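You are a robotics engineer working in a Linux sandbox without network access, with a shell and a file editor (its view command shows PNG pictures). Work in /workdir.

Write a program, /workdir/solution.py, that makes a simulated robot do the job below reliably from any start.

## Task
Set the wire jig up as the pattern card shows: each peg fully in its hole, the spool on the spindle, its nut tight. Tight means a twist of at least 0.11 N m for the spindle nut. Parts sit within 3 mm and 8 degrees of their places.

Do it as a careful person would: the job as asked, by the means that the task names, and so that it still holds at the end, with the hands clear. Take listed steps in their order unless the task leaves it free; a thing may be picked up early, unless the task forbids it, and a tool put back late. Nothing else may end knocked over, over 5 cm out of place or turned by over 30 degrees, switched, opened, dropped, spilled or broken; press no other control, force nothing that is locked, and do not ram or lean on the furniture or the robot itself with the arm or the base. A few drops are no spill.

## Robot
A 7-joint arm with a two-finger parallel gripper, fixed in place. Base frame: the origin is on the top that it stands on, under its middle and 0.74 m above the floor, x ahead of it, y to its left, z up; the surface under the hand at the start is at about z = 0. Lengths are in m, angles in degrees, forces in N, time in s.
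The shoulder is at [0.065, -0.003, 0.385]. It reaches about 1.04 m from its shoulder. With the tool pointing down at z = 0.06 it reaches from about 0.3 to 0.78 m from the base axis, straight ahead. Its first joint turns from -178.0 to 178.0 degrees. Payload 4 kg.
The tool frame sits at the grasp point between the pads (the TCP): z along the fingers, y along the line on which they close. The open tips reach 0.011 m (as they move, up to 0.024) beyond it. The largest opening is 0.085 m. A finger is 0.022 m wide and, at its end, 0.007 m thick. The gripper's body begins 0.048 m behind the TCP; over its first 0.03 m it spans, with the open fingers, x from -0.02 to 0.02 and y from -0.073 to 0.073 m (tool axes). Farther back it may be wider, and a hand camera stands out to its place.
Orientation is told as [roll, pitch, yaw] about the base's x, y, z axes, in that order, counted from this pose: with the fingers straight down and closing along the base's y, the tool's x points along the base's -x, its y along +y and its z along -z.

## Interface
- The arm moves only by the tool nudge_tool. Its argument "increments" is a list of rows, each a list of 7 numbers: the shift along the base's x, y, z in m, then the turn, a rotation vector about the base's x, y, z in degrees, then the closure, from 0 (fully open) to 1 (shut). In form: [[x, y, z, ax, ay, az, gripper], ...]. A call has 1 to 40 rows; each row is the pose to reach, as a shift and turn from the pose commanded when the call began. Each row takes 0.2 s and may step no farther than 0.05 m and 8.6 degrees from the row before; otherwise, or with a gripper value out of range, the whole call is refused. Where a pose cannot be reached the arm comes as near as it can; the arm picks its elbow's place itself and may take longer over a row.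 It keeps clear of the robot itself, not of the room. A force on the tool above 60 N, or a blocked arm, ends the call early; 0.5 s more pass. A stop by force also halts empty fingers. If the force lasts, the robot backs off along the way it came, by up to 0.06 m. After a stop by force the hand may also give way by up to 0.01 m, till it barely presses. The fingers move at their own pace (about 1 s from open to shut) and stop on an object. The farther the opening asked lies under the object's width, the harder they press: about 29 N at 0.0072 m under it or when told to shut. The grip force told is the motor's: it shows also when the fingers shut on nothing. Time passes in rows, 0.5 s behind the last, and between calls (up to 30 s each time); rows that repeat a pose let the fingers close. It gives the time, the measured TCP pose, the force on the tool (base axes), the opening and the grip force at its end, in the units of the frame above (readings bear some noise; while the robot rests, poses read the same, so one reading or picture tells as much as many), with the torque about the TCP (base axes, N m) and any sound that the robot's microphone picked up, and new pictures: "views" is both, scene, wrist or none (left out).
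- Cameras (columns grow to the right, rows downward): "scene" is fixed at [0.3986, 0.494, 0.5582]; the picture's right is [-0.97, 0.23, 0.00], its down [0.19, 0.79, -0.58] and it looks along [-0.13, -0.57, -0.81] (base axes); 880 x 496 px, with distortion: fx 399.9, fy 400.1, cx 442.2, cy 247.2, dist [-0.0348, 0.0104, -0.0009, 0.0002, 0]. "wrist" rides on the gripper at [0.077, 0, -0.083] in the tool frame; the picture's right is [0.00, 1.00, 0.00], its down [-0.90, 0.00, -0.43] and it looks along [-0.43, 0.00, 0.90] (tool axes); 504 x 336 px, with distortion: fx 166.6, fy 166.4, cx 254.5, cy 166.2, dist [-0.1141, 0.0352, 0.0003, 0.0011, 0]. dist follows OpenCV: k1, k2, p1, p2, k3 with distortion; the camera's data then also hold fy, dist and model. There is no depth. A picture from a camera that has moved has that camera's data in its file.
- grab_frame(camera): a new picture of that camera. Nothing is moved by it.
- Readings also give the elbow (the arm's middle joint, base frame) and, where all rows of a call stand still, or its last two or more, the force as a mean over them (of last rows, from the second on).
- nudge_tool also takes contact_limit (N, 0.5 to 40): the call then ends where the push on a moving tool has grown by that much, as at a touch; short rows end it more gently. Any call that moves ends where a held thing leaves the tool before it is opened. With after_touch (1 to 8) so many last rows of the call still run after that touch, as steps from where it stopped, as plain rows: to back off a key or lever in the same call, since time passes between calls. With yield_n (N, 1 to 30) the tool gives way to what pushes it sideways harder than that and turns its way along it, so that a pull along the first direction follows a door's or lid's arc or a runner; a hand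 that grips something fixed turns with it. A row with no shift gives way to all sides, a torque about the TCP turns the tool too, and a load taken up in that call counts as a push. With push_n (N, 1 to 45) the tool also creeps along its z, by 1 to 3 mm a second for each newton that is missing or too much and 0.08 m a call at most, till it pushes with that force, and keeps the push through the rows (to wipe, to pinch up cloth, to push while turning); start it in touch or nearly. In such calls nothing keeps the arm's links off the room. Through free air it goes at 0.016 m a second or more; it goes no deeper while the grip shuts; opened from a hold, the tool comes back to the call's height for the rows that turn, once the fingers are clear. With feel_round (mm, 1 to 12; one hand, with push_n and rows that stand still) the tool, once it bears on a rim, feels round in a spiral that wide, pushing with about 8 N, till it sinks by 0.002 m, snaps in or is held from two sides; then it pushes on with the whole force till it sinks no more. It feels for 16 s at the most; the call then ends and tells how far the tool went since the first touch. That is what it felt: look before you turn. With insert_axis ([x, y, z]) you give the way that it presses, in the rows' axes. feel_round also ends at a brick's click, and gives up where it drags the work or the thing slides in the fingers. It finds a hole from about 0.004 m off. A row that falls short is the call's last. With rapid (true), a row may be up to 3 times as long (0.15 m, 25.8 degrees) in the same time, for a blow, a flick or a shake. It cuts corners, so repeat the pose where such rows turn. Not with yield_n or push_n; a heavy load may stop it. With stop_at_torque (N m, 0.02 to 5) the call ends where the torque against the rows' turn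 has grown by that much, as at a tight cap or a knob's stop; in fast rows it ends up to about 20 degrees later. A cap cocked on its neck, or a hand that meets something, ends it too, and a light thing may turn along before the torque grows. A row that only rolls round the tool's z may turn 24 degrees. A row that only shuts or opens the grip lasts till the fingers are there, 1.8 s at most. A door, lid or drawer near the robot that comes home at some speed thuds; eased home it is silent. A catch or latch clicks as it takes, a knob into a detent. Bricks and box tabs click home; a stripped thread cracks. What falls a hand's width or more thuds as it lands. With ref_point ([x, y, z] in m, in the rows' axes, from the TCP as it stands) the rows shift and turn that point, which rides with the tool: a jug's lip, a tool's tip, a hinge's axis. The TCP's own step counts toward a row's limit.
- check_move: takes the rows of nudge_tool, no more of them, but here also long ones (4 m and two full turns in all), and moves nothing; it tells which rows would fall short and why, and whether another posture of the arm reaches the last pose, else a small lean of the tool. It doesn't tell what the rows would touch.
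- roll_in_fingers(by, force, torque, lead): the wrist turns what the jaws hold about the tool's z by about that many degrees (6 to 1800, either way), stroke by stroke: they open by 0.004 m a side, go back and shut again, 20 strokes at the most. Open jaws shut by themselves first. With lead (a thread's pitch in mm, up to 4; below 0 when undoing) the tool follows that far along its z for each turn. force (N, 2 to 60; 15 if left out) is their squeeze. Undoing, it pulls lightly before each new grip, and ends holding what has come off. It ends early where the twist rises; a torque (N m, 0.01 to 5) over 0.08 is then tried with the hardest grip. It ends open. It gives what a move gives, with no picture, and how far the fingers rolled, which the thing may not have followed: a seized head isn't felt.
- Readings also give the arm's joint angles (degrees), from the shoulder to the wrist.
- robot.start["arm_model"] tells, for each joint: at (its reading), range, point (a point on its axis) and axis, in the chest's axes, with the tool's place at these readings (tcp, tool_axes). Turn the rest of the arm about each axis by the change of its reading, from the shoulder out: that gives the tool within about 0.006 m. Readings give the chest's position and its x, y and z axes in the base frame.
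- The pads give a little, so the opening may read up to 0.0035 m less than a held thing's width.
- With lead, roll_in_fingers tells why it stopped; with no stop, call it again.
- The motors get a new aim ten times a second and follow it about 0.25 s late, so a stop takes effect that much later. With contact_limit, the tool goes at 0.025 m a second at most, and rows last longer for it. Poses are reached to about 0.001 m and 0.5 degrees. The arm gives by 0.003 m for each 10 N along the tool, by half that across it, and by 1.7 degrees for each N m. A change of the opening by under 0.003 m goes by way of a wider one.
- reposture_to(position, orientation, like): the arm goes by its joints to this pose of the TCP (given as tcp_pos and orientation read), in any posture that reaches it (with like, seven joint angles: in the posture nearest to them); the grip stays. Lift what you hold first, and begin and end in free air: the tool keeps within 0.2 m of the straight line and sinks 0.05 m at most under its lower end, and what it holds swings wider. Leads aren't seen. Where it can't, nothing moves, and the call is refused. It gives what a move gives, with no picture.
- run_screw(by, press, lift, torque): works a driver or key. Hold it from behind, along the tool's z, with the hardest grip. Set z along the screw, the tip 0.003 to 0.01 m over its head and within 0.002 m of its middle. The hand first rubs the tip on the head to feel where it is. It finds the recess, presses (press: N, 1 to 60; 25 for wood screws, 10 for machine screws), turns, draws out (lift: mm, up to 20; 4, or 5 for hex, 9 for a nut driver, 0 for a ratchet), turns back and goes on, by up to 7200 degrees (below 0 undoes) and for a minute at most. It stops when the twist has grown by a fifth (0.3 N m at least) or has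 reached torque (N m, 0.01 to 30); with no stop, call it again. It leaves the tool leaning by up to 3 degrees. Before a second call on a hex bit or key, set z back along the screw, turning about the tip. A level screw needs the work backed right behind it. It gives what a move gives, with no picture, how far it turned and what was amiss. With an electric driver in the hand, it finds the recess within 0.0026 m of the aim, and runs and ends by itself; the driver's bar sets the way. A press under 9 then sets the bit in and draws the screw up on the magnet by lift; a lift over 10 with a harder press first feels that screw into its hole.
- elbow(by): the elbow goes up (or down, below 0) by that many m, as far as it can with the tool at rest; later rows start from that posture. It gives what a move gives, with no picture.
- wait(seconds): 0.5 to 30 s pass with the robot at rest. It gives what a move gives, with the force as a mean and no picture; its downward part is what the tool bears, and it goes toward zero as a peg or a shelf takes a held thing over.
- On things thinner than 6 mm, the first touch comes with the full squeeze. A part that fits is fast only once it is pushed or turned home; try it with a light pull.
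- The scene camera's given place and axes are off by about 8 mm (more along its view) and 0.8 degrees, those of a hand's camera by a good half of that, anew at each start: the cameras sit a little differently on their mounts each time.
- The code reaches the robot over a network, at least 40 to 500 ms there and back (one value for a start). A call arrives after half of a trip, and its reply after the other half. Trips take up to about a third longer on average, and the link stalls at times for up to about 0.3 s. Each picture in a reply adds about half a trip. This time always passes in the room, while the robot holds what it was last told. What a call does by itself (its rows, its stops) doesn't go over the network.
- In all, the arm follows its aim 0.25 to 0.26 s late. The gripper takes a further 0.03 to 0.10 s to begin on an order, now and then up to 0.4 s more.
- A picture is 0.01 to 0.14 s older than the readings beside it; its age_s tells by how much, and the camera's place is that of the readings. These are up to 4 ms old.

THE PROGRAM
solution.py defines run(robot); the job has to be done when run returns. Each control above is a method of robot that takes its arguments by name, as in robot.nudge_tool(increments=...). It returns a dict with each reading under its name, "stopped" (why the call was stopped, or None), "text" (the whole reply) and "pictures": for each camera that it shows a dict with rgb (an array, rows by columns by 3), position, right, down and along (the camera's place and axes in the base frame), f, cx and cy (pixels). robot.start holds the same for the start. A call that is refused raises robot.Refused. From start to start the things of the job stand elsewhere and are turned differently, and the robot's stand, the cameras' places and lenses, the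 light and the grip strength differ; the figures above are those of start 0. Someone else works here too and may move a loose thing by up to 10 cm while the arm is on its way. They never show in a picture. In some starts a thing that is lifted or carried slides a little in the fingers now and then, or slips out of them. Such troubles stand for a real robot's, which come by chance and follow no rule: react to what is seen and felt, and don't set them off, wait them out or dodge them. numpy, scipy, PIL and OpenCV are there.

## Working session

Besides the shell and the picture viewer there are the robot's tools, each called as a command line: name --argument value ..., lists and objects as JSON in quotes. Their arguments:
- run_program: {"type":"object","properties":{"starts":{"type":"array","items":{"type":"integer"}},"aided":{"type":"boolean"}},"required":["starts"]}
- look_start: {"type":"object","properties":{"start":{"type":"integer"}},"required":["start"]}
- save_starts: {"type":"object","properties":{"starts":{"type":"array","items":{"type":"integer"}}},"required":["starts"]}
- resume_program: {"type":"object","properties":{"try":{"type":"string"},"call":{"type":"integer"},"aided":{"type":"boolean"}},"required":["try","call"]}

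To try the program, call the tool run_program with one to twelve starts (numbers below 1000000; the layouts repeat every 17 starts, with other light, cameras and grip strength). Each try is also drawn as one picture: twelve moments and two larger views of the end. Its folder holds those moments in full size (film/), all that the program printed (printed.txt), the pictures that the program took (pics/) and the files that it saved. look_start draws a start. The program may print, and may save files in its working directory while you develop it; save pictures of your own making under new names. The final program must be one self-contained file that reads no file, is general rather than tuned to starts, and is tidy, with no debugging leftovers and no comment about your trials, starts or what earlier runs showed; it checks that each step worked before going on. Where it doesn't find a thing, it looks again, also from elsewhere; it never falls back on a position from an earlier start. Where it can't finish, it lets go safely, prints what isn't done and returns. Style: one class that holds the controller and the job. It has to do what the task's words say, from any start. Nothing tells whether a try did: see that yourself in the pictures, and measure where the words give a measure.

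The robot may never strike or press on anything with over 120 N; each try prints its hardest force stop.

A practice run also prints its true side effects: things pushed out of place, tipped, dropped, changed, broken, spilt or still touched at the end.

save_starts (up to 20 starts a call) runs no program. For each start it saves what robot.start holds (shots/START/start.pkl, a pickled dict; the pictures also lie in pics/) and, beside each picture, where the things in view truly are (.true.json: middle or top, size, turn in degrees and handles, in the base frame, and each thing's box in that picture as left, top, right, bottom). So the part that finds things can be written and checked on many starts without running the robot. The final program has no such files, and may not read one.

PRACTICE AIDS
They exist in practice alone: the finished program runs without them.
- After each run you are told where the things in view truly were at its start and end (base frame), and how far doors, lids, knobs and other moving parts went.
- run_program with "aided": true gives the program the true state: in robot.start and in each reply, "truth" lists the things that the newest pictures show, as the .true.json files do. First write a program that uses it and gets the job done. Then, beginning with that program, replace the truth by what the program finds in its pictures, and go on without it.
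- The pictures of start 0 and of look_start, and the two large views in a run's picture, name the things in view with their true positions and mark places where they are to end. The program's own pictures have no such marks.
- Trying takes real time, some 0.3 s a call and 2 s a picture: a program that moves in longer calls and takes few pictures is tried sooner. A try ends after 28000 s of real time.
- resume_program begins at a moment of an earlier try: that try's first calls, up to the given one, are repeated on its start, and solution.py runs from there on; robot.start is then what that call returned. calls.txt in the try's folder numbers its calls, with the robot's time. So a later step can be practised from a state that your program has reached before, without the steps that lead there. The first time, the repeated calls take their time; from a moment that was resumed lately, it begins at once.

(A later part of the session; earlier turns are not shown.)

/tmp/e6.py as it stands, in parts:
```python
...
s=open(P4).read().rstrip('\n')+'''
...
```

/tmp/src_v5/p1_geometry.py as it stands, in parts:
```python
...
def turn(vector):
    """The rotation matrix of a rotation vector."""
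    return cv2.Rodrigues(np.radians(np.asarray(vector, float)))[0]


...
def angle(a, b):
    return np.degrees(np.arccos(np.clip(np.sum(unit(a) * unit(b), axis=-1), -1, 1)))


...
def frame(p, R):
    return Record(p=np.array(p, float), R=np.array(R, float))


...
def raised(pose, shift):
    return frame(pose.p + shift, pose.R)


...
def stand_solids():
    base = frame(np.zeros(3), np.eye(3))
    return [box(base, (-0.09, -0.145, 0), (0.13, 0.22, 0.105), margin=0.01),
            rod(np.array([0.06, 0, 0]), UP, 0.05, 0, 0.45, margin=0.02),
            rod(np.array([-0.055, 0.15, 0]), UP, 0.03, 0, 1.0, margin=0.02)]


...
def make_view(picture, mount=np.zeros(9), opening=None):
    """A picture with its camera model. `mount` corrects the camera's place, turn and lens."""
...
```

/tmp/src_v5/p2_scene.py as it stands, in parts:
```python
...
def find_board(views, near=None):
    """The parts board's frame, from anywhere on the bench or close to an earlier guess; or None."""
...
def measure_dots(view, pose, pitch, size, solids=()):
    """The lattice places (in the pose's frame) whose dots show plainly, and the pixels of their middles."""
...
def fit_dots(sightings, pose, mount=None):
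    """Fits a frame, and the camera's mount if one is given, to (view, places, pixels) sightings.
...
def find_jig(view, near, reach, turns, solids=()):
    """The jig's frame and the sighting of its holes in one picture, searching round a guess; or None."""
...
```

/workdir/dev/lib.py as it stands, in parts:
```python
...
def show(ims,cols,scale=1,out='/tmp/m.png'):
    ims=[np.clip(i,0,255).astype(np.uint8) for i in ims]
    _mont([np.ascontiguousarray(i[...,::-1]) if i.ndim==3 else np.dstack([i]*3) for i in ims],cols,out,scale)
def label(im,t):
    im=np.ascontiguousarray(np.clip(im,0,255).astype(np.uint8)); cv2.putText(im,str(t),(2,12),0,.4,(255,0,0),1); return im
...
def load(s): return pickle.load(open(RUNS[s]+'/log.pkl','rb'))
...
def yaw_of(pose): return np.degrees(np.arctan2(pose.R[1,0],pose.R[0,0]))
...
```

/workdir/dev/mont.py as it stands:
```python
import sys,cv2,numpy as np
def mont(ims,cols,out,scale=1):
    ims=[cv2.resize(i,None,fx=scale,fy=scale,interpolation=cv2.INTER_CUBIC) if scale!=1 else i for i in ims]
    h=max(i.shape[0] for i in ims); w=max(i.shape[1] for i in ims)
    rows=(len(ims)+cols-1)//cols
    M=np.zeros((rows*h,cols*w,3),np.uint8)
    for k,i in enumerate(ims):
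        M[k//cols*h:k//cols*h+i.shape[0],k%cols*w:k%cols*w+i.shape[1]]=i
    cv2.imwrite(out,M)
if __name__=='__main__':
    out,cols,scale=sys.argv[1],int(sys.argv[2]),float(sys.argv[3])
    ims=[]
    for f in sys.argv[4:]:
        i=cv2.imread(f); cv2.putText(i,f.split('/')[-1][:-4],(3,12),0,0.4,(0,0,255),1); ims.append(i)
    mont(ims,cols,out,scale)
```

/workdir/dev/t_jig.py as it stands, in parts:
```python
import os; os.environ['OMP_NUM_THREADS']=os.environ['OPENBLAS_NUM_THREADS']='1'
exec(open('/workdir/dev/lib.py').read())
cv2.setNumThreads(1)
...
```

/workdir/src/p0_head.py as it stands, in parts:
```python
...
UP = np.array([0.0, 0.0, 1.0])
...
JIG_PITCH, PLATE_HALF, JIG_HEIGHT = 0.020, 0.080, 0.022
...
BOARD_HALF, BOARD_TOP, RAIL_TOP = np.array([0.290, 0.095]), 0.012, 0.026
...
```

run_program --starts '[221,222,223,224,225,226,227,229,230,232,234,236]'

```text
start 221: the program ran to its end; ended at 149 s after 109 calls; force stops 0; side effects: none; picture: runs/026_start221/film.png
truly, at the start (base frame, m): wire jig middle [0.454, 0.12, 0.035], turned -135.0 degrees; large former middle [0.351, 0.217, 0.016], turned -10.0 degrees; large former middle [0.691, 0.192, 0.016], turned -115.0 degrees; medium former middle [0.465, 0.322, 0.016], turned 102.0 degrees; medium former middle [0.723, 0.33, 0.016], turned -92.0 degrees; brass peg middle [0.493, 0.343, 0.016], turned 151.0 degrees; brass peg middle [0.675, 0.319, 0.03], turned -6.0 degrees; brass peg middle [0.419, 0.252, 0.016], turned -59.0 degrees; brass peg middle [0.742, 0.224, 0.016], turned 157.0 degrees; brass peg middle [0.555, 0.374, 0.016], turned 168.0 degrees; copper spool middle [0.23, 0.098, 0.011], turned -115.0 degrees; spindle nut middle [0.323, 0.152, 0.007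], turned -47.0 degrees; jig pattern card middle [0.635, -0.016, 0.133], turned -137.0 degrees
truly, at the end (base frame, m): wire jig middle [0.454, 0.12, 0.035], turned -135.0 degrees; large former middle [0.351, 0.217, 0.016], turned -10.0 degrees; large former middle [0.691, 0.192, 0.016], turned -115.0 degrees; medium former middle [0.465, 0.322, 0.016], turned 102.0 degrees; medium former middle [0.723, 0.33, 0.016], turned -92.0 degrees; brass peg middle [0.493, 0.343, 0.016], turned 151.0 degrees; brass peg middle [0.675, 0.319, 0.03], turned -6.0 degrees; brass peg middle [0.419, 0.252, 0.016], turned -59.0 degrees; brass peg middle [0.742, 0.224, 0.016], turned 157.0 degrees; brass peg middle [0.555, 0.374, 0.016], turned 168.0 degrees; copper spool middle [0.23, 0.098, 0.011], turned -115.0 degrees; spindle nut middle [0.323, 0.152, 0.007], turned -47.0 degrees
Setback: the jig was not found.
Setback: the jig was not found.
Setback: the jig was not found.
Setback: the jig was not found.
Setback: the jig was not found.
Setback: the jig was not found.
Setback: the jig was not found.
Setback: the jig was not found.
Setback: the jig was not found.
Setback: the jig was not found.
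Setback: the jig was not found.
Setback: the jig was not found.
Setback: the jig was not found.
Setback: the jig was not found.
Not done: everything

start 222: the program ran to its end; ended at 945 s after 452 calls; force stops 0; side effects: none; picture: runs/026_start222/film.png
truly, at the start (base frame, m): wire jig middle [0.482, 0.113, 0.035], turned 49.0 degrees; large former middle [0.557, 0.355, 0.028], turned 68.0 degrees; large former middle [0.547, 0.426, 0.016], turned -170.0 degrees; medium former middle [0.709, 0.407, 0.016], turned -135.0 degrees; medium former middle [0.412, 0.257, 0.016], turned 18.0 degrees; brass peg middle [0.619, 0.424, 0.016], turned 120.0 degrees; brass peg middle [0.484, 0.339, 0.016], turned -124.0 degrees; brass peg middle [0.413, 0.199, 0.028], turned -137.0 degrees; brass peg middle [0.523, 0.291, 0.028], turned -127.0 degrees; brass peg middle [0.66, 0.359, 0.028], turned -137.0 degrees; copper spool middle [0.334, -0.09, 0.023], turned 49.0 degrees; spindle nut middle [0.344, 0.189, 0.007], turned 136.0 degrees; jig parts board middle [0.478, 0.144, 0.013], turned -135.0 degrees
truly, at the end (base frame, m): wire jig middle [0.482, 0.113, 0.035], turned 49.0 degrees; large former middle [0.472, 0.132, 0.039], turned 58.0 degrees; large former middle [0.418, 0.072, 0.039], turned 150.0 degrees; medium former middle [0.517, 0.092, 0.039], turned -161.0 degrees; medium former middle [0.464, 0.032, 0.039], turned -8.0 degrees; brass peg middle [0.445, 0.102, 0.039], turned 21.0 degrees; brass peg middle [0.505, 0.048, 0.039], turned -150.0 degrees; brass peg middle [0.429, 0.143, 0.039], turned -102.0 degrees; brass peg middle [0.402, 0.113, 0.039], turned -123.0 degrees; brass peg middle [0.475, 0.075, 0.039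], turned -164.0 degrees; copper spool middle [0.521, 0.188, 0.033], turned 4.0 degrees; spindle nut middle [0.521, 0.188, 0.053], turned 147.0 degrees; jig parts board middle [0.478, 0.145, 0.013], turned -135.0 degrees; jig pattern card middle [0.66, -0.041, 0.133], turned -130.0 degrees
The jig is set up as the card shows.

start 223: the program ran to its end; ended at 1223 s after 535 calls; force stops 0; side effects: none; picture: runs/026_start223/film.png
truly, at the start (base frame, m): wire jig middle [0.402, 0.102, 0.035], turned 53.0 degrees; large former middle [0.597, 0.303, 0.026], turned 93.0 degrees; large former middle [0.621, 0.4, 0.016], turned 38.0 degrees; medium former middle [0.484, 0.351, 0.016], turned 44.0 degrees; medium former middle [0.697, 0.274, 0.013], turned 75.0 degrees; brass peg middle [0.663, 0.298, 0.028], turned 135.0 degrees; brass peg middle [0.55, 0.041, 0.006], turned 54.0 degrees; brass peg middle [0.433, -0.057, 0.016], turned 166.0 degrees; brass peg middle [0.723, 0.219, 0.016], turned 30.0 degrees; brass peg middle [0.569, 0.406, 0.016], turned -154.0 degrees; copper spool middle [0.333, -0.09, 0.023], turned -162.0 degrees; spindle nut middle [0.225, -0.021, 0.019], turned -150.0 degrees
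truly, at the end (base frame, m): wire jig middle [0.403, 0.102, 0.035], turned 53.0 degrees; large former middle [0.39, 0.119, 0.039], turned 86.0 degrees; large former middle [0.343, 0.055, 0.039], turned 34.0 degrees; medium former middle [0.391, 0.019, 0.039], turned 7.0 degrees; medium former middle [0.439, 0.083, 0.039], turned -64.0 degrees; brass peg middle [0.323, 0.095, 0.039], turned 128.0 degrees; brass peg middle [0.347, 0.126, 0.039], turned 88.0 degrees; brass peg middle [0.431, 0.039, 0.039], turned 175.0 degrees; brass peg middle [0.399, 0.063, 0.039], turned 26.0 degrees; brass peg middle [0.367, 0.086, 0.039], turned -175.0 degrees; copper spool middle [0.435, 0.179, 0.033], turned -155.0 degrees; spindle nut middle [0.435, 0.179, 0.053], turned -123.0 degrees; jig parts board middle [0.443, 0.109, 0.013], turned -135.0 degrees; jig pattern card middle [0.667, -0.046, 0.133], turned -135.0 degrees
Setback: no grip was found on the medium former.
The jig is set up as the card shows.

start 224: the program ran to its end; ended at 886 s after 460 calls; force stops 0; side effects: none; picture: runs/026_start224/film.png
truly, at the start (base frame, m): wire jig middle [0.444, 0.194, 0.032], turned -79.0 degrees; large former middle [0.663, 0.198, 0.016], turned 51.0 degrees; large former middle [0.679, -0.054, 0.016], turned -79.0 degrees; medium former middle [0.564, 0.014, 0.028], turned -93.0 degrees; medium former middle [0.784, -0.079, 0.016], turned -158.0 degrees; brass peg middle [0.792, -0.045, 0.016], turned 32.0 degrees; brass peg middle [0.828, 0.131, 0.016], turned 27.0 degrees; brass peg middle [0.514, -0.029, 0.028], turned 176.0 degrees; brass peg middle [0.614, 0.153, 0.028], turned 158.0 degrees; brass peg middle [0.653, 0.157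, 0.028], turned 85.0 degrees; copper spool middle [0.275, 0.189, 0.011], turned -155.0 degrees; spindle nut middle [0.215, 0.068, 0.019], turned -111.0 degrees; jig pattern card middle [0.47, -0.211, 0.133], turned 178.0 degrees; jig parts board middle [0.49, 0.064, 0.013], turned -180.0 degrees
truly, at the end (base frame, m): wire jig middle [0.443, 0.195, 0.032], turned -79.0 degrees; large former middle [0.464, 0.193, 0.036], turned 62.0 degrees; large former middle [0.449, 0.27, 0.03], turned -59.0 degrees; medium former middle [0.406, 0.181, 0.037], turned -66.0 degrees; medium former middle [0.39, 0.259, 0.031], turned -117.0 degrees; brass peg middle [0.457, 0.232, 0.033], turned 56.0 degrees; brass peg middle [0.5, 0.22, 0.034], turned 38.0 degrees; brass peg middle [0.492, 0.259, 0.031], turned -125.0 degrees; brass peg middle [0.378, 0.216, 0.034], turned 169.0 degrees; brass peg middle [0.417, 0.224, 0.034], turned 96.0 degrees; copper spool middle [0.479, 0.119, 0.036], turned -173.0 degrees; spindle nut middle [0.479, 0.12, 0.056], turned -113.0 degrees; jig parts board middle [0.49, 0.064, 0.013], turned -180.0 degrees; jig pattern card middle [0.47, -0.211, 0.133], turned 178.0 degrees
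The jig is set up as the card shows.

start 225: the program ran to its end; ended at 1115 s after 544 calls; force stops 0; side effects: none; picture: runs/026_start225/film.png
truly, at the start (base frame, m): wire jig middle [0.49, 0.156, 0.035], turned -135.0 degrees; large former middle [0.698, 0.248, 0.028], turned -150.0 degrees; large former middle [0.745, 0.409, 0.016], turned 59.0 degrees; medium former middle [0.648, 0.271, 0.028], turned -92.0 degrees; medium former middle [0.678, 0.472, 0.016], turned -128.0 degrees; brass peg middle [0.611, 0.39, 0.028], turned -63.0 degrees; brass peg middle [0.371, 0.214, 0.016], turned 139.0 degrees; brass peg middle [0.662, 0.437, 0.028], turned -80.0 degrees; brass peg middle [0.523, 0.314, 0.028], turned 144.0 degrees; brass peg middle [0.51, 0.346, 0.016], turned -3.0 degrees; copper spool middle [0.368, -0.072, 0.023], turned 168.0 degrees; spindle nut middle [0.356, 0.063, 0.019], turned 28.0 degrees
truly, at the end (base frame, m): wire jig middle [0.49, 0.157, 0.035], turned -135.0 degrees; large former middle [0.556, 0.194, 0.039], turned -120.0 degrees; large former middle [0.499, 0.138, 0.039], turned 77.0 degrees; medium former middle [0.514, 0.237, 0.039], turned -99.0 degrees; medium former middle [0.456, 0.18, 0.039], turned -145.0 degrees; brass peg middle [0.542, 0.124, 0.039], turned -93.0 degrees; brass peg middle [0.57, 0.152, 0.039], turned 124.0 degrees; brass peg middle [0.528, 0.166, 0.039], turned -95.0 degrees; brass peg middle [0.499, 0.195, 0.039], turned 126.0 degrees; brass peg middle [0.471, 0.223, 0.039], turned -18.0 degrees; copper spool middle [0.446, 0.085, 0.033], turned -162.0 degrees; spindle nut middle [0.446, 0.085, 0.053], turned 33.0 degrees; jig parts board middle [0.513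, 0.18, 0.013], turned -135.0 degrees; jig pattern card middle [0.675, -0.035, 0.133], turned -125.0 degrees
Setback: the large former is no longer where it was.
The jig is set up as the card shows.

start 226: the program ran to its end; ended at 943 s after 480 calls; force stops 0; side effects: none; picture: runs/026_start226/film.png
truly, at the start (base frame, m): wire jig middle [0.49, 0.156, 0.035], turned -135.0 degrees; large former middle [0.73, 0.428, 0.016], turned -54.0 degrees; large former middle [0.706, 0.341, 0.025], turned 72.0 degrees; medium former middle [0.57, 0.45, 0.016], turned 76.0 degrees; medium former middle [0.414, 0.276, 0.016], turned -40.0 degrees; brass peg middle [0.664, 0.474, 0.016], turned 118.0 degrees; brass peg middle [0.628, 0.212, 0.03], turned -179.0 degrees; brass peg middle [0.788, 0.293, 0.006], turned 45.0 degrees; brass peg middle [0.675, 0.182, 0.016], turned 175.0 degrees; brass peg middle [0.61, 0.432, 0.016], turned 109.0 degrees; copper spool middle [0.349, -0.014, 0.023], turned 178.0 degrees; spindle nut middle [0.33, 0.197, 0.007], turned 146.0 degrees; jig pattern card middle [0.684, -0.036, 0.133], turned -127.0 degrees; jig parts board middle [0.513, 0.18, 0.013], turned -135.0 degrees
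truly, at the end (base frame, m): wire jig middle [0.49, 0.156, 0.035], turned -135.0 degrees; large former middle [0.556, 0.193, 0.039], turned -55.0 degrees; large former middle [0.5, 0.137, 0.039], turned 16.0 degrees; medium former middle [0.457, 0.179, 0.039], turned 61.0 degrees; medium former middle [0.514, 0.236, 0.039], turned -54.0 degrees; brass peg middle [0.472, 0.222, 0.039], turned 104.0 degrees; brass peg middle [0.542, 0.123, 0.039], turned -167.0 degrees; brass peg middle [0.499, 0.194, 0.039], turned -21.0 degrees; brass peg middle [0.57, 0.151, 0.039], turned 175.0 degrees; brass peg middle [0.528, 0.165, 0.039], turned 94.0 degrees; copper spool middle [0.447, 0.084, 0.033], turned 164.0 degrees; spindle nut middle [0.446, 0.084, 0.053], turned 123.0 degrees; jig parts board middle [0.514, 0.18, 0.013], turned -135.0 degrees; jig pattern card middle [0.684, -0.036, 0.133], turned -127.0 degrees
The jig is set up as the card shows.

start 227: the program ran to its end; ended at 874 s after 440 calls; force stops 0; side effects: none; picture: runs/026_start227/film.png
truly, at the start (base frame, m): wire jig middle [0.296, 0.252, 0.031], turned 146.0 degrees; large former middle [0.61, 0.403, 0.016], turned 27.0 degrees; large former middle [0.527, 0.443, 0.016], turned -96.0 degrees; medium former middle [0.411, 0.132, 0.028], turned -53.0 degrees; medium former middle [0.486, 0.126, 0.028], turned -177.0 degrees; brass peg middle [0.378, 0.107, 0.028], turned -115.0 degrees; brass peg middle [0.488, 0.389, 0.016], turned -16.0 degrees; brass peg middle [0.659, 0.229, 0.016], turned 100.0 degrees; brass peg middle [0.631, 0.261, 0.028], turned -122.0 degrees; brass peg middle [0.451, 0.034, 0.016], turned 110.0 degrees; copper spool middle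 [0.203, 0.064, 0.023], turned 155.0 degrees; spindle nut middle [0.218, -0.012, 0.019], turned 179.0 degrees; jig pattern card middle [0.593, -0.063, 0.133], turned -125.0 degrees; jig parts board middle [0.407, 0.144, 0.013], turned -135.0 degrees
truly, at the end (base frame, m): wire jig middle [0.294, 0.252, 0.031], turned 146.0 degrees; large former middle [0.278, 0.239, 0.035], turned 40.0 degrees; large former middle [0.344, 0.195, 0.039], turned -101.0 degrees; medium former middle [0.377, 0.245, 0.039], turned -40.0 degrees; medium former middle [0.311, 0.289, 0.034], turned -152.0 degrees; brass peg middle [0.311, 0.217, 0.037], turned -88.0 degrees; brass peg middle [0.272, 0.195, 0.036], turned -35.0 degrees; brass peg middle [0.355, 0.283, 0.036], turned 126.0 degrees; brass peg middle [0.305, 0.172, 0.039], turned -141.0 degrees; brass peg middle [0.333, 0.25, 0.037], turned 150.0 degrees; copper spool middle [0.216, 0.281, 0.025], turned -134.0 degrees; spindle nut middle [0.215, 0.282, 0.044], turned -105.0 degrees; jig parts board middle [0.407, 0.144, 0.013], turned -135.0 degrees
The jig is set up as the card shows.

start 229: the program ran to its end; ended at 1090 s after 582 calls; force stops 0; side effects: none; picture: runs/026_start229/film.png
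truly, at the start (base frame, m): wire jig middle [0.347, -0.017, 0.033], turned -163.0 degrees; large former middle [0.514, 0.014, 0.016], turned -75.0 degrees; large former middle [0.783, -0.206, 0.016], turned -58.0 degrees; medium former middle [0.42, -0.188, 0.028], turned -138.0 degrees; medium former middle [0.689, -0.229, 0.028], turned 109.0 degrees; brass peg middle [0.749, -0.255, 0.016], turned 89.0 degrees; brass peg middle [0.618, -0.25, 0.006], turned 63.0 degrees; brass peg middle [0.69, -0.161, 0.021], turned 148.0 degrees; brass peg middle [0.57, -0.15, 0.03], turned -52.0 degrees; brass peg middle [0.511, -0.246, 0.016], turned -64.0 degrees; copper spool middle [0.314, -0.2, 0.023], turned 75.0 degrees; spindle nut middle [0.195, -0.253, 0.012], turned -4.0 degrees; jig pattern card middle [0.417, -0.373, 0.133], turned -178.0 degrees; jig parts board middle [0.44, -0.136, 0.013], turned -180.0 degrees
truly, at the end (base frame, m): wire jig middle [0.347, -0.015, 0.033], turned -163.0 degrees; large former middle [0.423, -0.013, 0.036], turned -73.0 degrees; large former middle [0.346, -0.036, 0.038], turned 73.0 degrees; medium former middle [0.405, 0.045, 0.031], turned -106.0 degrees; medium former middle [0.328, 0.021, 0.033], turned 111.0 degrees; brass peg middle [0.372, 0.014, 0.034], turned 121.0 degrees; brass peg middle [0.415, -0.056, 0.04], turned -87.0 degrees; brass peg middle [0.377, -0.068, 0.041], turned -36.0 degrees; brass peg middle [0.361, 0.052, 0.03], turned -22.0 degrees; brass peg middle [0.385, -0.024, 0.037], turned -101.0 degrees; copper spool middle [0.275, -0.059, 0.035], turned 32.0 degrees; spindle nut middle [0.275, -0.057, 0.054], turned 54.0 degrees; jig parts board middle [0.44, -0.136, 0.013], turned -180.0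 degrees; jig pattern card middle [0.417, -0.373, 0.133], turned -178.0 degrees
The jig is set up as the card shows.

start 230: the program ran to its end; ended at 997 s after 474 calls; force stops 0; side effects: none; picture: runs/026_start230/film.png
truly, at the start (base frame, m): wire jig middle [0.398, 0.332, 0.033], turned 78.0 degrees; large former middle [0.463, 0.146, 0.028], turned -50.0 degrees; large former middle [0.359, 0.056, 0.016], turned 140.0 degrees; medium former middle [0.714, 0.328, 0.016], turned -55.0 degrees; medium former middle [0.63, 0.342, 0.016], turned -143.0 degrees; brass peg middle [0.515, 0.173, 0.028], turned -37.0 degrees; brass peg middle [0.741, 0.156, 0.016], turned -155.0 degrees; brass peg middle [0.398, 0.107, 0.016], turned -67.0 degrees; brass peg middle [0.611, 0.248, 0.028], turned 153.0 degrees; brass peg middle [0.77, 0.248, 0.016], turned 138.0 degrees; copper spool middle [0.243, 0.326, 0.019], turned -8.0 degrees; spindle nut middle [0.196, 0.121, 0.019], turned 80.0 degrees; jig parts board middle [0.44, 0.214, 0.013], turned -180.0 degrees
truly, at the end (base frame, m): wire jig middle [0.398, 0.335, 0.033], turned 78.0 degrees; large former middle [0.379, 0.346, 0.036], turned -30.0 degrees; large former middle [0.363, 0.268, 0.042], turned -68.0 degrees; medium former middle [0.438, 0.334, 0.037], turned -37.0 degrees; medium former middle [0.422, 0.256, 0.043], turned -139.0 degrees; brass peg middle [0.336, 0.334, 0.037], turned -17.0 degrees; brass peg middle [0.328, 0.296, 0.04], turned -106.0 degrees; brass peg middle [0.411, 0.299, 0.039], turned -48.0 degrees; brass peg middle [0.449, 0.291, 0.04], turned 170.0 degrees; brass peg middle [0.371, 0.307, 0.039], turned 111.0 degrees; copper spool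 middle [0.395, 0.419, 0.025], turned -22.0 degrees; spindle nut middle [0.395, 0.42, 0.044], turned 97.0 degrees; jig parts board middle [0.44, 0.214, 0.013], turned -180.0 degrees; jig pattern card middle [0.414, -0.058, 0.133], turned 180.0 degrees
The jig is set up as the card shows.

start 232: the program ran to its end; ended at 1106 s after 509 calls; force stops 0; side effects: none; picture: runs/026_start232/film.png
truly, at the start (base frame, m): wire jig middle [0.469, 0.206, 0.035], turned -111.0 degrees; large former middle [0.752, 0.316, 0.016], turned 38.0 degrees; large former middle [0.697, 0.253, 0.028], turned 33.0 degrees; medium former middle [0.772, -0.01, 0.01], turned 40.0 degrees; medium former middle [0.839, 0.198, 0.01], turned 89.0 degrees; brass peg middle [0.627, 0.049, 0.016], turned -93.0 degrees; brass peg middle [0.631, 0.139, 0.021], turned -178.0 degrees; brass peg middle [0.635, 0.315, 0.016], turned 35.0 degrees; brass peg middle [0.658, 0.202, 0.03], turned 136.0 degrees; brass peg middle [0.782, 0.044, 0.006], turned 5.0 degrees; copper spool middle [0.267, 0.088, 0.023], turned -97.0 degrees; spindle nut middle [0.238, 0.2, 0.019], turned -59.0 degrees; jig pattern card middle [0.491, -0.075, 0.133], turned -179.0 degrees; jig parts board middle [0.49, 0.164, 0.013], turned -180.0 degrees
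truly, at the end (base frame, m): wire jig middle [0.47, 0.206, 0.035], turned -111.0 degrees; large former middle [0.515, 0.268, 0.039], turned 50.0 degrees; large former middle [0.487, 0.193, 0.039], turned 42.0 degrees; medium former middle [0.459, 0.289, 0.039], turned 15.0 degrees; medium former middle [0.43, 0.214, 0.039], turned -54.0 degrees; brass peg middle [0.531, 0.198, 0.039], turned -83.0 degrees; brass peg middle [0.463, 0.245, 0.039], turned -144.0 degrees; brass peg middle [0.426, 0.259, 0.039], turned 44.0 degrees; brass peg middle [0.545, 0.235, 0.039], turned 149.0 degrees; brass peg middle [0.501, 0.23, 0.039], turned 50.0 degrees; copper spool middle [0.46, 0.123, 0.033], turned -102.0 degrees; spindle nut middle [0.46, 0.123, 0.053], turned -87.0 degrees; jig parts board middle [0.49, 0.164, 0.013], turned 180.0 degrees; jig pattern card middle [0.491, -0.075, 0.133], turned -179.0 degrees
The jig is set up as the card shows.

start 234: the program ran to its end; ended at 1161 s after 619 calls; force stops 0; side effects: none; picture: runs/026_start234/film.png
truly, at the start (base frame, m): wire jig middle [0.419, 0.227, 0.035], turned -135.0 degrees; large former middle [0.617, 0.329, 0.03], turned -109.0 degrees; large former middle [0.534, 0.436, 0.03], turned 166.0 degrees; medium former middle [0.547, 0.388, 0.023], turned 85.0 degrees; medium former middle [0.729, 0.408, 0.016], turned 95.0 degrees; brass peg middle [0.534, 0.513, 0.006], turned 44.0 degrees; brass peg middle [0.352, 0.32, 0.016], turned -37.0 degrees; brass peg middle [0.587, 0.512, 0.028], turned -45.0 degrees; brass peg middle [0.402, 0.378, 0.016], turned 11.0 degrees; brass peg middle [0.703, 0.461, 0.016], turned 3.0 degrees; copper spool middle [0.301, -0.034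, 0.02], turned 140.0 degrees; spindle nut middle [0.266, 0.112, 0.019], turned 55.0 degrees; jig parts board middle [0.443, 0.25, 0.013], turned -135.0 degrees
truly, at the end (base frame, m): wire jig middle [0.419, 0.227, 0.035], turned -135.0 degrees; large former middle [0.486, 0.265, 0.039], turned -95.0 degrees; large former middle [0.429, 0.208, 0.039], turned -122.0 degrees; medium former middle [0.443, 0.307, 0.039], turned 114.0 degrees; medium former middle [0.386, 0.25, 0.039], turned 94.0 degrees; brass peg middle [0.472, 0.194, 0.039], turned 44.0 degrees; brass peg middle [0.5, 0.222, 0.039], turned -51.0 degrees; brass peg middle [0.458, 0.236, 0.039], turned -59.0 degrees; brass peg middle [0.4, 0.293, 0.039], turned 12.0 degrees; brass peg middle [0.429, 0.264, 0.039], turned 2.0 degrees; copper spool middle [0.376, 0.155, 0.033], turned 125.0 degrees; spindle nut middle [0.376, 0.155, 0.053], turned 42.0 degrees; jig parts board middle [0.443, 0.25, 0.013], turned -135.0 degrees; jig pattern card middle [0.638, 0.05, 0.133], turned -146.0 degrees
Setback: the nut left the fingers.
The jig is set up as the card shows.

start 236: the program ran to its end; ended at 1120 s after 545 calls; force stops 0; side effects: none; picture: runs/026_start236/film.png
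truly, at the start (base frame, m): wire jig middle [0.378, 0.173, 0.035], turned 128.0 degrees; large former middle [0.748, 0.348, 0.016], turned 174.0 degrees; large former middle [0.704, 0.381, 0.016], turned -166.0 degrees; medium former middle [0.646, 0.433, 0.016], turned -117.0 degrees; medium former middle [0.679, 0.125, 0.016], turned 165.0 degrees; brass peg middle [0.524, 0.354, 0.016], turned -112.0 degrees; brass peg middle [0.588, 0.228, 0.028], turned -19.0 degrees; brass peg middle [0.47, 0.291, 0.016], turned -1.0 degrees; brass peg middle [0.582, 0.195, 0.03], turned -53.0 degrees; brass peg middle [0.435, 0.282, 0.016], turned 80.0 degrees; copper spool middle [0.271, -0.101, 0.011], turned -72.0 degrees; spindle nut middle [0.568, 0.115, 0.019], turned -16.0 degrees; jig pattern card middle [0.65, -0.072, 0.133], turned -134.0 degrees; jig parts board middle [0.478, 0.144, 0.013], turned -135.0 degrees
truly, at the end (base frame, m): wire jig middle [0.378, 0.173, 0.035], turned 128.0 degrees; large former middle [0.357, 0.166, 0.039], turned -103.0 degrees; large former middle [0.407, 0.103, 0.039], turned -173.0 degrees; medium former middle [0.454, 0.139, 0.039], turned -139.0 degrees; medium former middle [0.405, 0.202, 0.039], turned 95.0 degrees; brass peg middle [0.445, 0.183, 0.039], turned -119.0 degrees; brass peg middle [0.363, 0.094, 0.039], turned -26.0 degrees; brass peg middle [0.414, 0.159, 0.039], turned -8.0 degrees; brass peg middle [0.338, 0.125, 0.039], turned -53.0 degrees; brass peg middle [0.383, 0.134, 0.039], turned 58.0 degrees; copper spool middle [0.312, 0.225, 0.033], turned -3.0 degrees; spindle nut middle [0.312, 0.225, 0.053], turned 13.0 degrees; jig parts board middle [0.478, 0.144, 0.013], turned -135.0 degrees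; jig pattern card middle [0.65, -0.072, 0.133], turned -134.0 degrees
The jig is set up as the card shows.
```

```bash
cd /workdir && ls runs/026_start221 runs/026_start221/pics | head -60; head -20 runs/026_start221/calls.txt | cut -c1-200; cat dev/lib.py; ls dev; ls shots | wc -l; df -h . | tail -1
```

```text
runs/026_start221:
calls.txt
film
film.png
pics
printed.txt
solution.py

runs/026_start221/pics:
000_scene.json
000_scene.png
000_wrist.json
000_wrist.png
006_wrist.json
006_wrist.png
008_wrist.json
008_wrist.png
011_wrist.json
011_wrist.png
016_wrist.json
016_wrist.png
019_wrist.json
019_wrist.png
021_wrist.json
021_wrist.png
024_wrist.json
024_wrist.png
026_wrist.json
026_wrist.png
029_wrist.json
029_wrist.png
031_wrist.json
031_wrist.png
1 1.3 s nudge_tool
2 2.2 s nudge_tool
3 5.8 s reposture_to
4 7.1 s nudge_tool
5 7.3 s grab_frame
6 10.1 s nudge_tool
7 10.4 s grab_frame
8 14.4 s nudge_tool
9 14.6 s grab_frame
10 16.6 s elbow
11 20.2 s nudge_tool
12 21.9 s nudge_tool
13 22.2 s grab_frame
14 29.4 s reposture_to
15 29.6 s grab_frame
16 32.3 s nudge_tool
17 32.5 s grab_frame
18 34.9 s nudge_tool
19 35.1 s grab_frame
20 39.1 s nudge_tool
import sys,pickle,glob,json,time,os
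import numpy as np
sys.path.insert(0,'/workdir/dev')
from mont import mont as _mont
np.set_printoptions(precision=3,suppress=True,linewidth=200)
exec(''.join(open(f).read() for f in sorted(glob.glob('/workdir/src/p[0-9]*.py'))))
BT={0:(.478,.144,-135),1:(.478,.144,-135),2:(.443,.109,-135),3:(.49,.064,180),4:(.513,.18,-135),5:(.513,.18,-135),6:(.407,.144,-135),7:(.61,.236,0),8:(.44,-.136,180),9:(.44,.214,180),10:(.407,.215,-135),11:(.49,.164,180),12:(.61,.236,0),13:(.443,.25,-135),14:(.44,.214,180),15:(.478,.144,-135),16:(.61,.236,0)}
def true_board(s): b=BT[s%17]; return frame([b[0],b[1],0],turn(b[2]*UP))
def show(ims,cols,scale=1,out='/tmp/m.png'):
    ims=[np.clip(i,0,255).astype(np.uint8) for i in ims]
    _mont([np.ascontiguousarray(i[...,::-1]) if i.ndim==3 else np.dstack([i]*3) for i in ims],cols,out,scale)
def label(im,t):
    im=np.ascontiguousarray(np.clip(im,0,255).astype(np.uint8)); cv2.putText(im,str(t),(2,12),0,.4,(255,0,0),1); return im
def upright(o): return np.ascontiguousarray(np.rot90(o))
RUNS={int(d.split('start')[1]):d for d in sorted(glob.glob('/workdir/runs/00[789]_*'))}
def load(s): return pickle.load(open(RUNS[s]+'/log.pkl','rb'))
def views(D,tag,mount=np.zeros(9)): return [make_view(x['pic'],mount,x['width']) for x in D['log'] if x['tag']==tag and x['cam']=='wrist']
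def truth(D,name): return [t for x in D['log'] for t in x['truth'] if t['name']==name]
def yaw_of(pose): return np.degrees(np.arctan2(pose.R[1,0],pose.R[0,0]))
def wrap(a): return (a+180)%360-180
CAL=pickle.load(open('/workdir/dev/cal.pkl','rb')) if os.path.exists('/workdir/dev/cal.pkl') else {}
def part_sets(s,D=None):
    D=D or load(s); m=CAL[s]['mount']; tags=[]
    for x in D['log']:
        if isinstance(x['tag'],tuple) and x['tag'] not in tags: tags.append(x['tag'])
    for tag in tags:
        ts=[t for x in D['log'] if x['tag']==tag for t in x['truth'] if np.linalg.norm(np.array(t['centre'])-tag[1])<.002]
        yield tag,(ts[0] if len(ts)>=3 else None),views(D,tag,m)
def crop(v,p,half=.03,n=150,img=None):
    c=project(v,p); r=half/np.linalg.norm(v.p-p)*166/max(to_local(v,p)[2]/np.linalg.norm(v.p-p),.3)**1.3
    M=np.array([[n/2/r,0,n/2-c[0]*n/2/r],[0,n/2/r,n/2-c[1]*n/2/r]])
    return cv2.warpAffine(v.rgb if img is None else img,M,(n,n),flags=cv2.INTER_CUBIC),M
NAMES={'copper spool':'spool','spindle nut':'nut'}
def true_parts(D,tags=('high','survey','scene','card')):
    out=[]
    for x in D['log']:
        if x['tag'] in tags:
            for t in x['truth']:
                n=NAMES.get(t['name'],t['name'])
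                if n in SHAPES and not any(o['kind']==n and np.linalg.norm(o['c']-t['centre'])<.004 for o in out): out.append(dict(kind=n,c=np.array(t['centre']),tilt=t['tilt'],yaw=t['yaw']))
    return out
def env(s):
    c=CAL[s]; b=c['board']
    back=[card_solid(c['card'])]+jig_solids(c['jig'])[:2]+stand_solids()[:2]+wall_solids(b)
    return b,back,board_solids(b)+jig_solids(c['jig'])
def centre_of(p):
    sh=SHAPES[p.kind]; return p.p+p.axis*(sh[0][1]+sh[-1][2])/2
def draw(v,part,half=.03,n=150):
    im,M=crop(v,part.p,half,n); im=np.ascontiguousarray(np.clip(im,0,255).astype(np.uint8))
    for piece in SHAPES[part.kind]:
        for u in project(v,outline(piece,v.p,part.p[None],part.axis[None])[0]).reshape(-1,2):
            x,y=M@[*u,1]
            if 0<=x<n-1 and 0<=y<n-1: im[int(round(y)),int(round(x))]=(255,0,255)
    return im
def runlog(d):
    D=pickle.load(open(glob.glob('/workdir/runs/'+d+'*')[0]+'/log.pkl','rb'))
    for x in D['snaps']:
        x['view']=lambda x=x,m=None: make_view(dict(x['pic'],rgb=cv2.imdecode(x['pic']['rgb'],1)),x['mount'] if m is None else m,x['width'])
    return D
def rebuilt(D,start=18):
    J=JigSetter(Record(start=pickle.load(open('/workdir/dev/parts.pkl','rb'))[start]['start']))
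    J.board,J.card,J.jig,J.mount,J.slots=[D[k] for k in('board','card','jig','mount','slots')]; J.clutter=.03
    return J
_START=None
def scene_of(S):
    global _START
    import copy
    _START=_START or pickle.load(open('/workdir/dev/parts.pkl','rb'))[18]['start']
    J=JigSetter(Record(start=_START)); x=S['snaps'][-1]
    J.board,J.card,J.slots,J.jig,J.mount,J.clutter=S['env']['board'],S['env']['card'],copy.deepcopy(S['env']['slots']),x['jig'],x['mount'],.03
    for sl,f in zip(J.slots,x['filled']): sl.filled=f
    return J,[make_view(dict(y['pic'],rgb=cv2.imdecode(y['pic']['rgb'],1)),y['mount'],y['width']) for y in S['snaps']]
base.py
brief.sh
cal.pkl
collect1.py
d0.npy
drops.py
e1.py
e2.py
e3.py
e4.py
ed.py
endcheck.py
fit.sh
geo.py
held.pkl
jigsets.py
lib.py
mk_sets.py
mock.py
mont.py
nutonly.py
parts.pkl
r_fit.py
resume192.py
shoves.py
t_fit.py
t_held.py
t_jig.py
t_moved.py
t_plan.py
t_spot.py
t_surv.py
t_tight.py
t_two.py
trace.py
two.pkl
22
/dev/vda        252G  3.8G   78G   5% /
```

View /workdir/runs/026_start221/film.png

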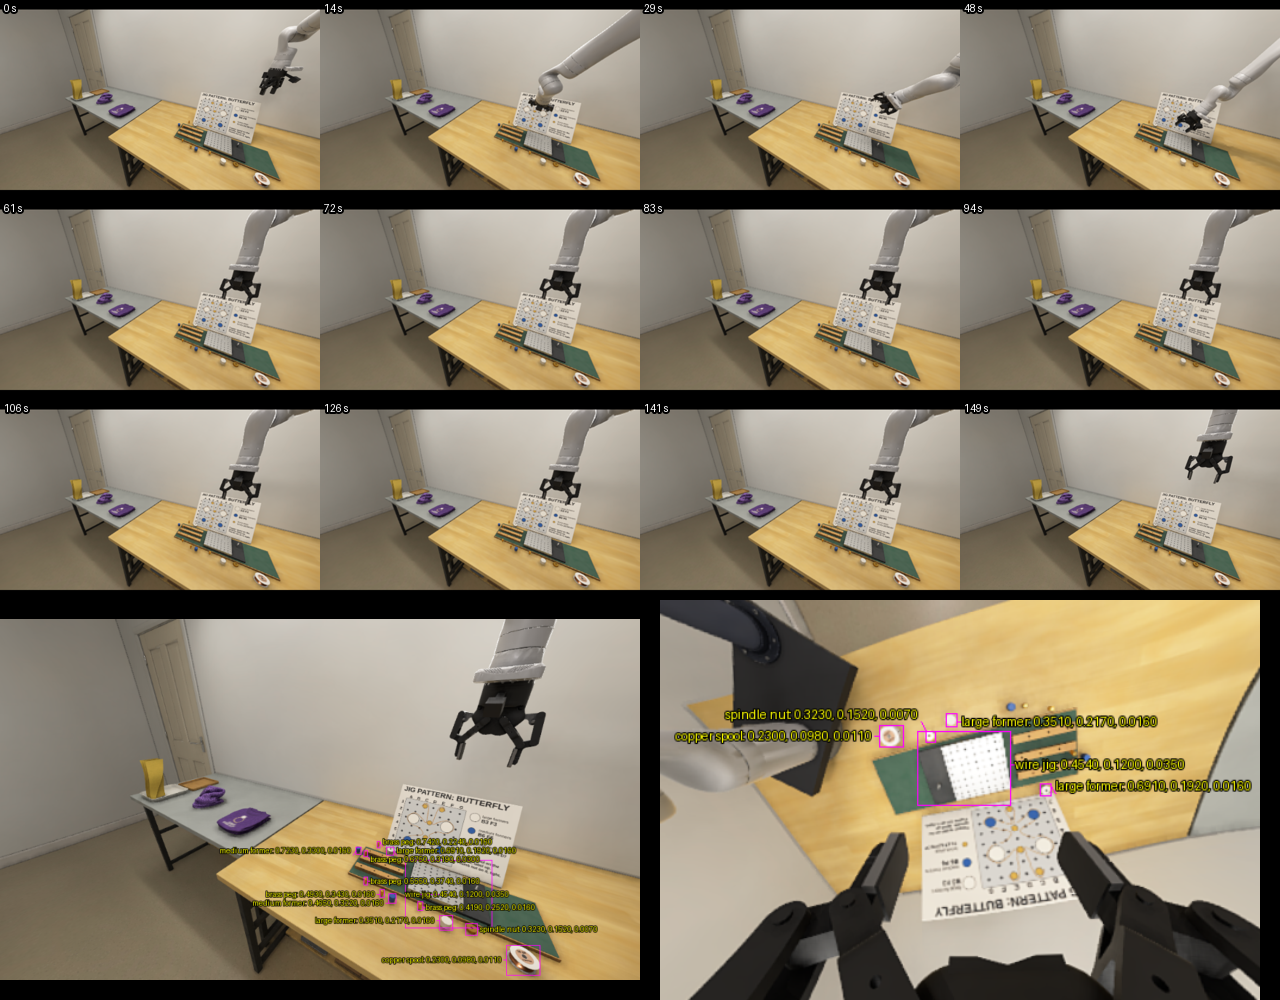

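```bash
cd /workdir && sed -n 20,60p runs/026_start221/calls.txt | tr '\n' ';'; cat runs/026_start221/pics/006_wrist.json | tr -d '\n ' ; cat > /tmp/r221.py <<'E'
exec(open('/workdir/dev/lib.py').read())
d='/workdir/runs/026_start221/pics/'
def pic(f):
    j=json.load(open(f.replace('.png','.json'))); j['rgb']=cv2.imread(f)[...,::-1].copy(); return j
fs=sorted(glob.glob(d+'*.png'))
show([label(cv2.resize(pic(f)['rgb'],(504,336)),os.path.basename(f)) for f in fs],3,0.9)
E
python /tmp/r221.py
```

```text
20 39.1 s nudge_tool;21 39.3 s grab_frame;22 41.6 s nudge_tool;23 41.9 s grab_frame;24 44.8 s nudge_tool;25 45.0 s grab_frame;26 48.1 s elbow;27 49.4 s nudge_tool;28 50.6 s nudge_tool;29 52.4 s nudge_tool;30 54.0 s nudge_tool;31 56.3 s nudge_tool;32 60.9 s reposture_to;33 62.5 s nudge_tool;34 63.4 s nudge_tool;35 64.8 s nudge_tool;36 65.7 s nudge_tool;37 66.6 s nudge_tool;38 67.7 s reposture_to;39 69.3 s nudge_tool;40 70.2 s nudge_tool;41 71.7 s nudge_tool;42 72.6 s nudge_tool;43 73.5 s nudge_tool;44 74.6 s reposture_to;45 76.2 s nudge_tool;46 77.1 s nudge_tool;47 78.5 s nudge_tool;48 79.4 s nudge_tool;49 80.4 s nudge_tool;50 81.4 s reposture_to;51 83.0 s nudge_tool;52 84.0 s nudge_tool;53 85.3 s nudge_tool;54 86.3 s nudge_tool;55 87.2 s nudge_tool;56 88.2 s reposture_to;57 89.8 s nudge_tool;58 90.8 s nudge_tool;59 92.2 s nudge_tool;60 93.1 s nudge_tool;{"position":[0.4841,0.1046,0.4156],"right":[-0.9343,-0.3564,0.0002],"down":[-0.3219,0.8439,0.4292],"along":[-0.1532,0.401,-0.9032],"f":166.6,"cx":254.5,"cy":166.2,"fy":166.4,"dist":[-0.1141,0.0352,0.0003,0.0011,0],"model":"radial","age_s":0.039}
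```

View /tmp/m.png

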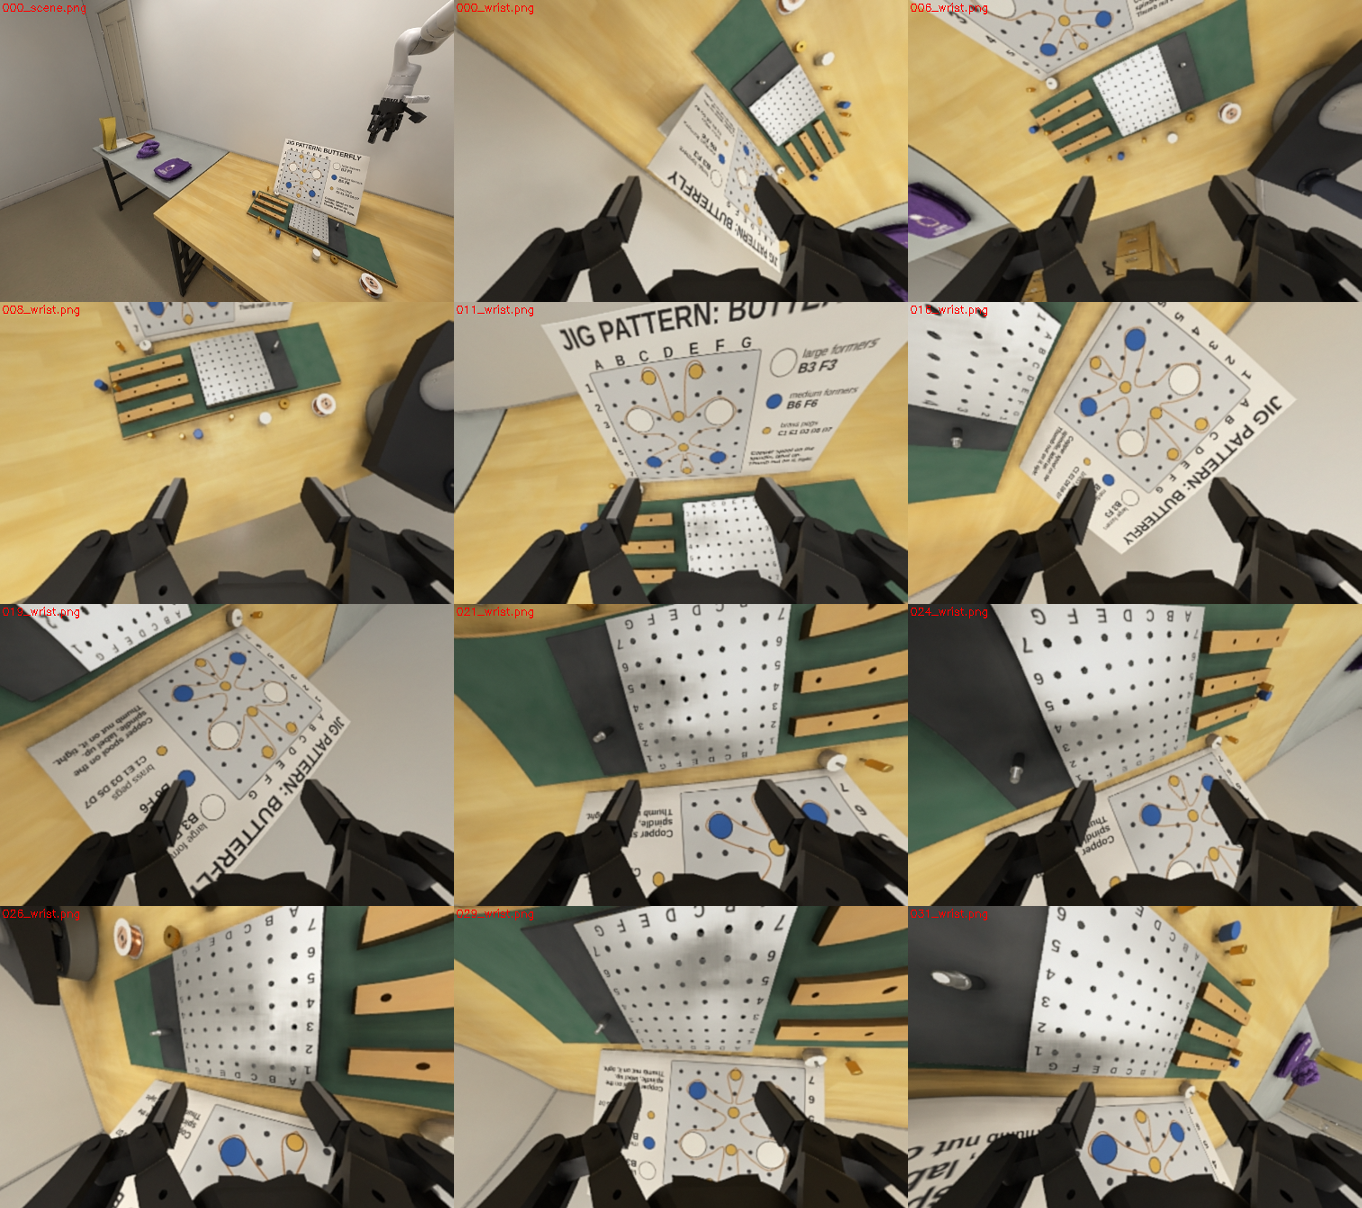

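```bash
cd /workdir && cat >> /tmp/r221.py <<'E'
V={os.path.basename(f)[:3]:make_view(pic(f),np.zeros(9),.0853) for f in fs if 'wrist' in f}
b=find_board([make_view(pic(fs[0]))]); print('board',b.p,yaw_of(b))
b=find_board([V['006'],V['008']],b); print('board',b.p,yaw_of(b))
true=frame([.454,.12,.034],turn(-135*UP)); true.p=true.p-true.R[:,0]*.0335; print('true jig',true.p)
for k in('006','008'):
    f=find_jig(V[k],raised(b,UP*(BOARD_TOP+JIG_HEIGHT)),.3,range(0,360,5))
    print(k,f and (f[0].p,yaw_of(f[0]),angle(f[0].R[:,2],UP),len(f[1][1])))
    if f and 'jig' not in globals(): jig=f[0]
for k in('021','024','026','029','031'):
    f=find_jig(V[k],jig,.02,[0],stand_solids()[:1]); print(k,f and (f[0].p,yaw_of(f[0]),angle(f[0].R[:,2],UP),len(f[1][1])))
    if f: jig=f[0]
    f=find_jig(V[k],true,.02,[0],stand_solids()[:1]); print('   from truth',f and (f[0].p,yaw_of(f[0]),angle(f[0].R[:,2],UP),len(f[1][1])))
E
python /tmp/r221.py
```

```text
board [0.463 0.152 0.   ] -135.0
board [0.47  0.131 0.   ] -135.0
true jig [0.478 0.144 0.034]
006 (array([0.471, 0.134, 0.041]), np.float64(-134.78689781213305), np.float64(0.6848726058055221), 49)
008 (array([0.471, 0.137, 0.045]), np.float64(-134.76144132211778), np.float64(0.15895371895113541), 49)
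021 (array([0.482, 0.157, 0.041]), np.float64(-134.74873303928993), np.float64(0.37104040488926815), 49)
   from truth (array([0.482, 0.157, 0.041]), np.float64(-134.74877070771117), np.float64(0.37121173468216023), 49)
024 (array([0.478, 0.155, 0.045]), np.float64(-134.7044190899981), np.float64(0.10373077303687457), 48)
   from truth (array([0.478, 0.155, 0.045]), np.float64(-134.70436073383178), np.float64(0.10412730454206807), 48)
026 (array([0.485, 0.158, 0.037]), np.float64(-134.83092285833692), np.float64(0.14083608345122298), 49)
   from truth (array([0.485, 0.158, 0.037]), np.float64(-134.83105851203374), np.float64(0.14072901970028204), 49)
029 (array([0.481, 0.159, 0.036]), np.float64(-134.85358858312685), np.float64(0.3239630773154586), 49)
   from truth (array([0.481, 0.159, 0.036]), np.float64(-134.85339954993984), np.float64(0.32402572548923403), 49)
031 (array([0.488, 0.139, 0.046]), np.float64(-134.70771864330635), np.float64(0.09494372730314019), 42)
   from truth (array([0.488, 0.139, 0.046]), np.float64(-134.6963270198153), np.float64(0.1119283622327819), 43)
```

```bash
cd /workdir && cat >> /tmp/r221.py <<'E'
S=[]
for k in('021','024','026','029','031'):
    f=find_jig(V[k],jig,.02,[0],stand_solids()[:1]); jig=f[0]; S.append(f[1])
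j,m,e=fit_dots(S,jig,np.zeros(9)); print(j.p,m*[1e3,1e3,1e3,1,1,1,1,1,1],np.array(e))
S2=[(v,*measure_dots(v,j,JIG_PITCH,.0045)) for v,_,_ in S]; print([len(s[1]) for s in S2])
for drop in range(5):
    SS=[s for i,s in enumerate(S) if i!=drop]
    j,m,e=fit_dots(SS,jig,np.zeros(9)); print(drop,j.p,m*[1e3,1e3,1e3,1,1,1,1,1,1],np.array(e))
E
python /tmp/r221.py | tail -7
```

```text
[0.497 0.152 0.032] [17.594  4.803 19.643  0.672 -2.122  5.45  -0.036  9.705 -4.293] [0.938 2.647 2.774 1.204 8.524]
[49, 38, 44, 49, 11]
0 [0.502 0.153 0.032] [25.296 14.209 10.218 -0.824 -6.972 10.338  0.035  4.131  6.811] [3.149 3.691 0.597 5.075]
1 [0.5   0.16  0.028] [26.993 11.363  6.49   1.037 -4.285  4.109  0.05   4.314  6.91 ] [1.079 3.731 0.92  5.484]
2 [0.502 0.154 0.032] [21.727  6.617 25.222  1.235 -0.901  7.433 -0.057 13.998 -3.964] [0.965 2.767 2.4   4.674]
3 [0.501 0.155 0.032] [28.235  9.67  15.636  0.625 -0.747  6.245 -0.006 21.118  0.633] [1.227 2.72  4.089 5.099]
4 [0.478 0.145 0.034] [-11.723   2.425  10.059   0.063  -0.27    0.278  -0.002  -1.256  -0.996] [0.136 0.141 0.138 0.135]
```

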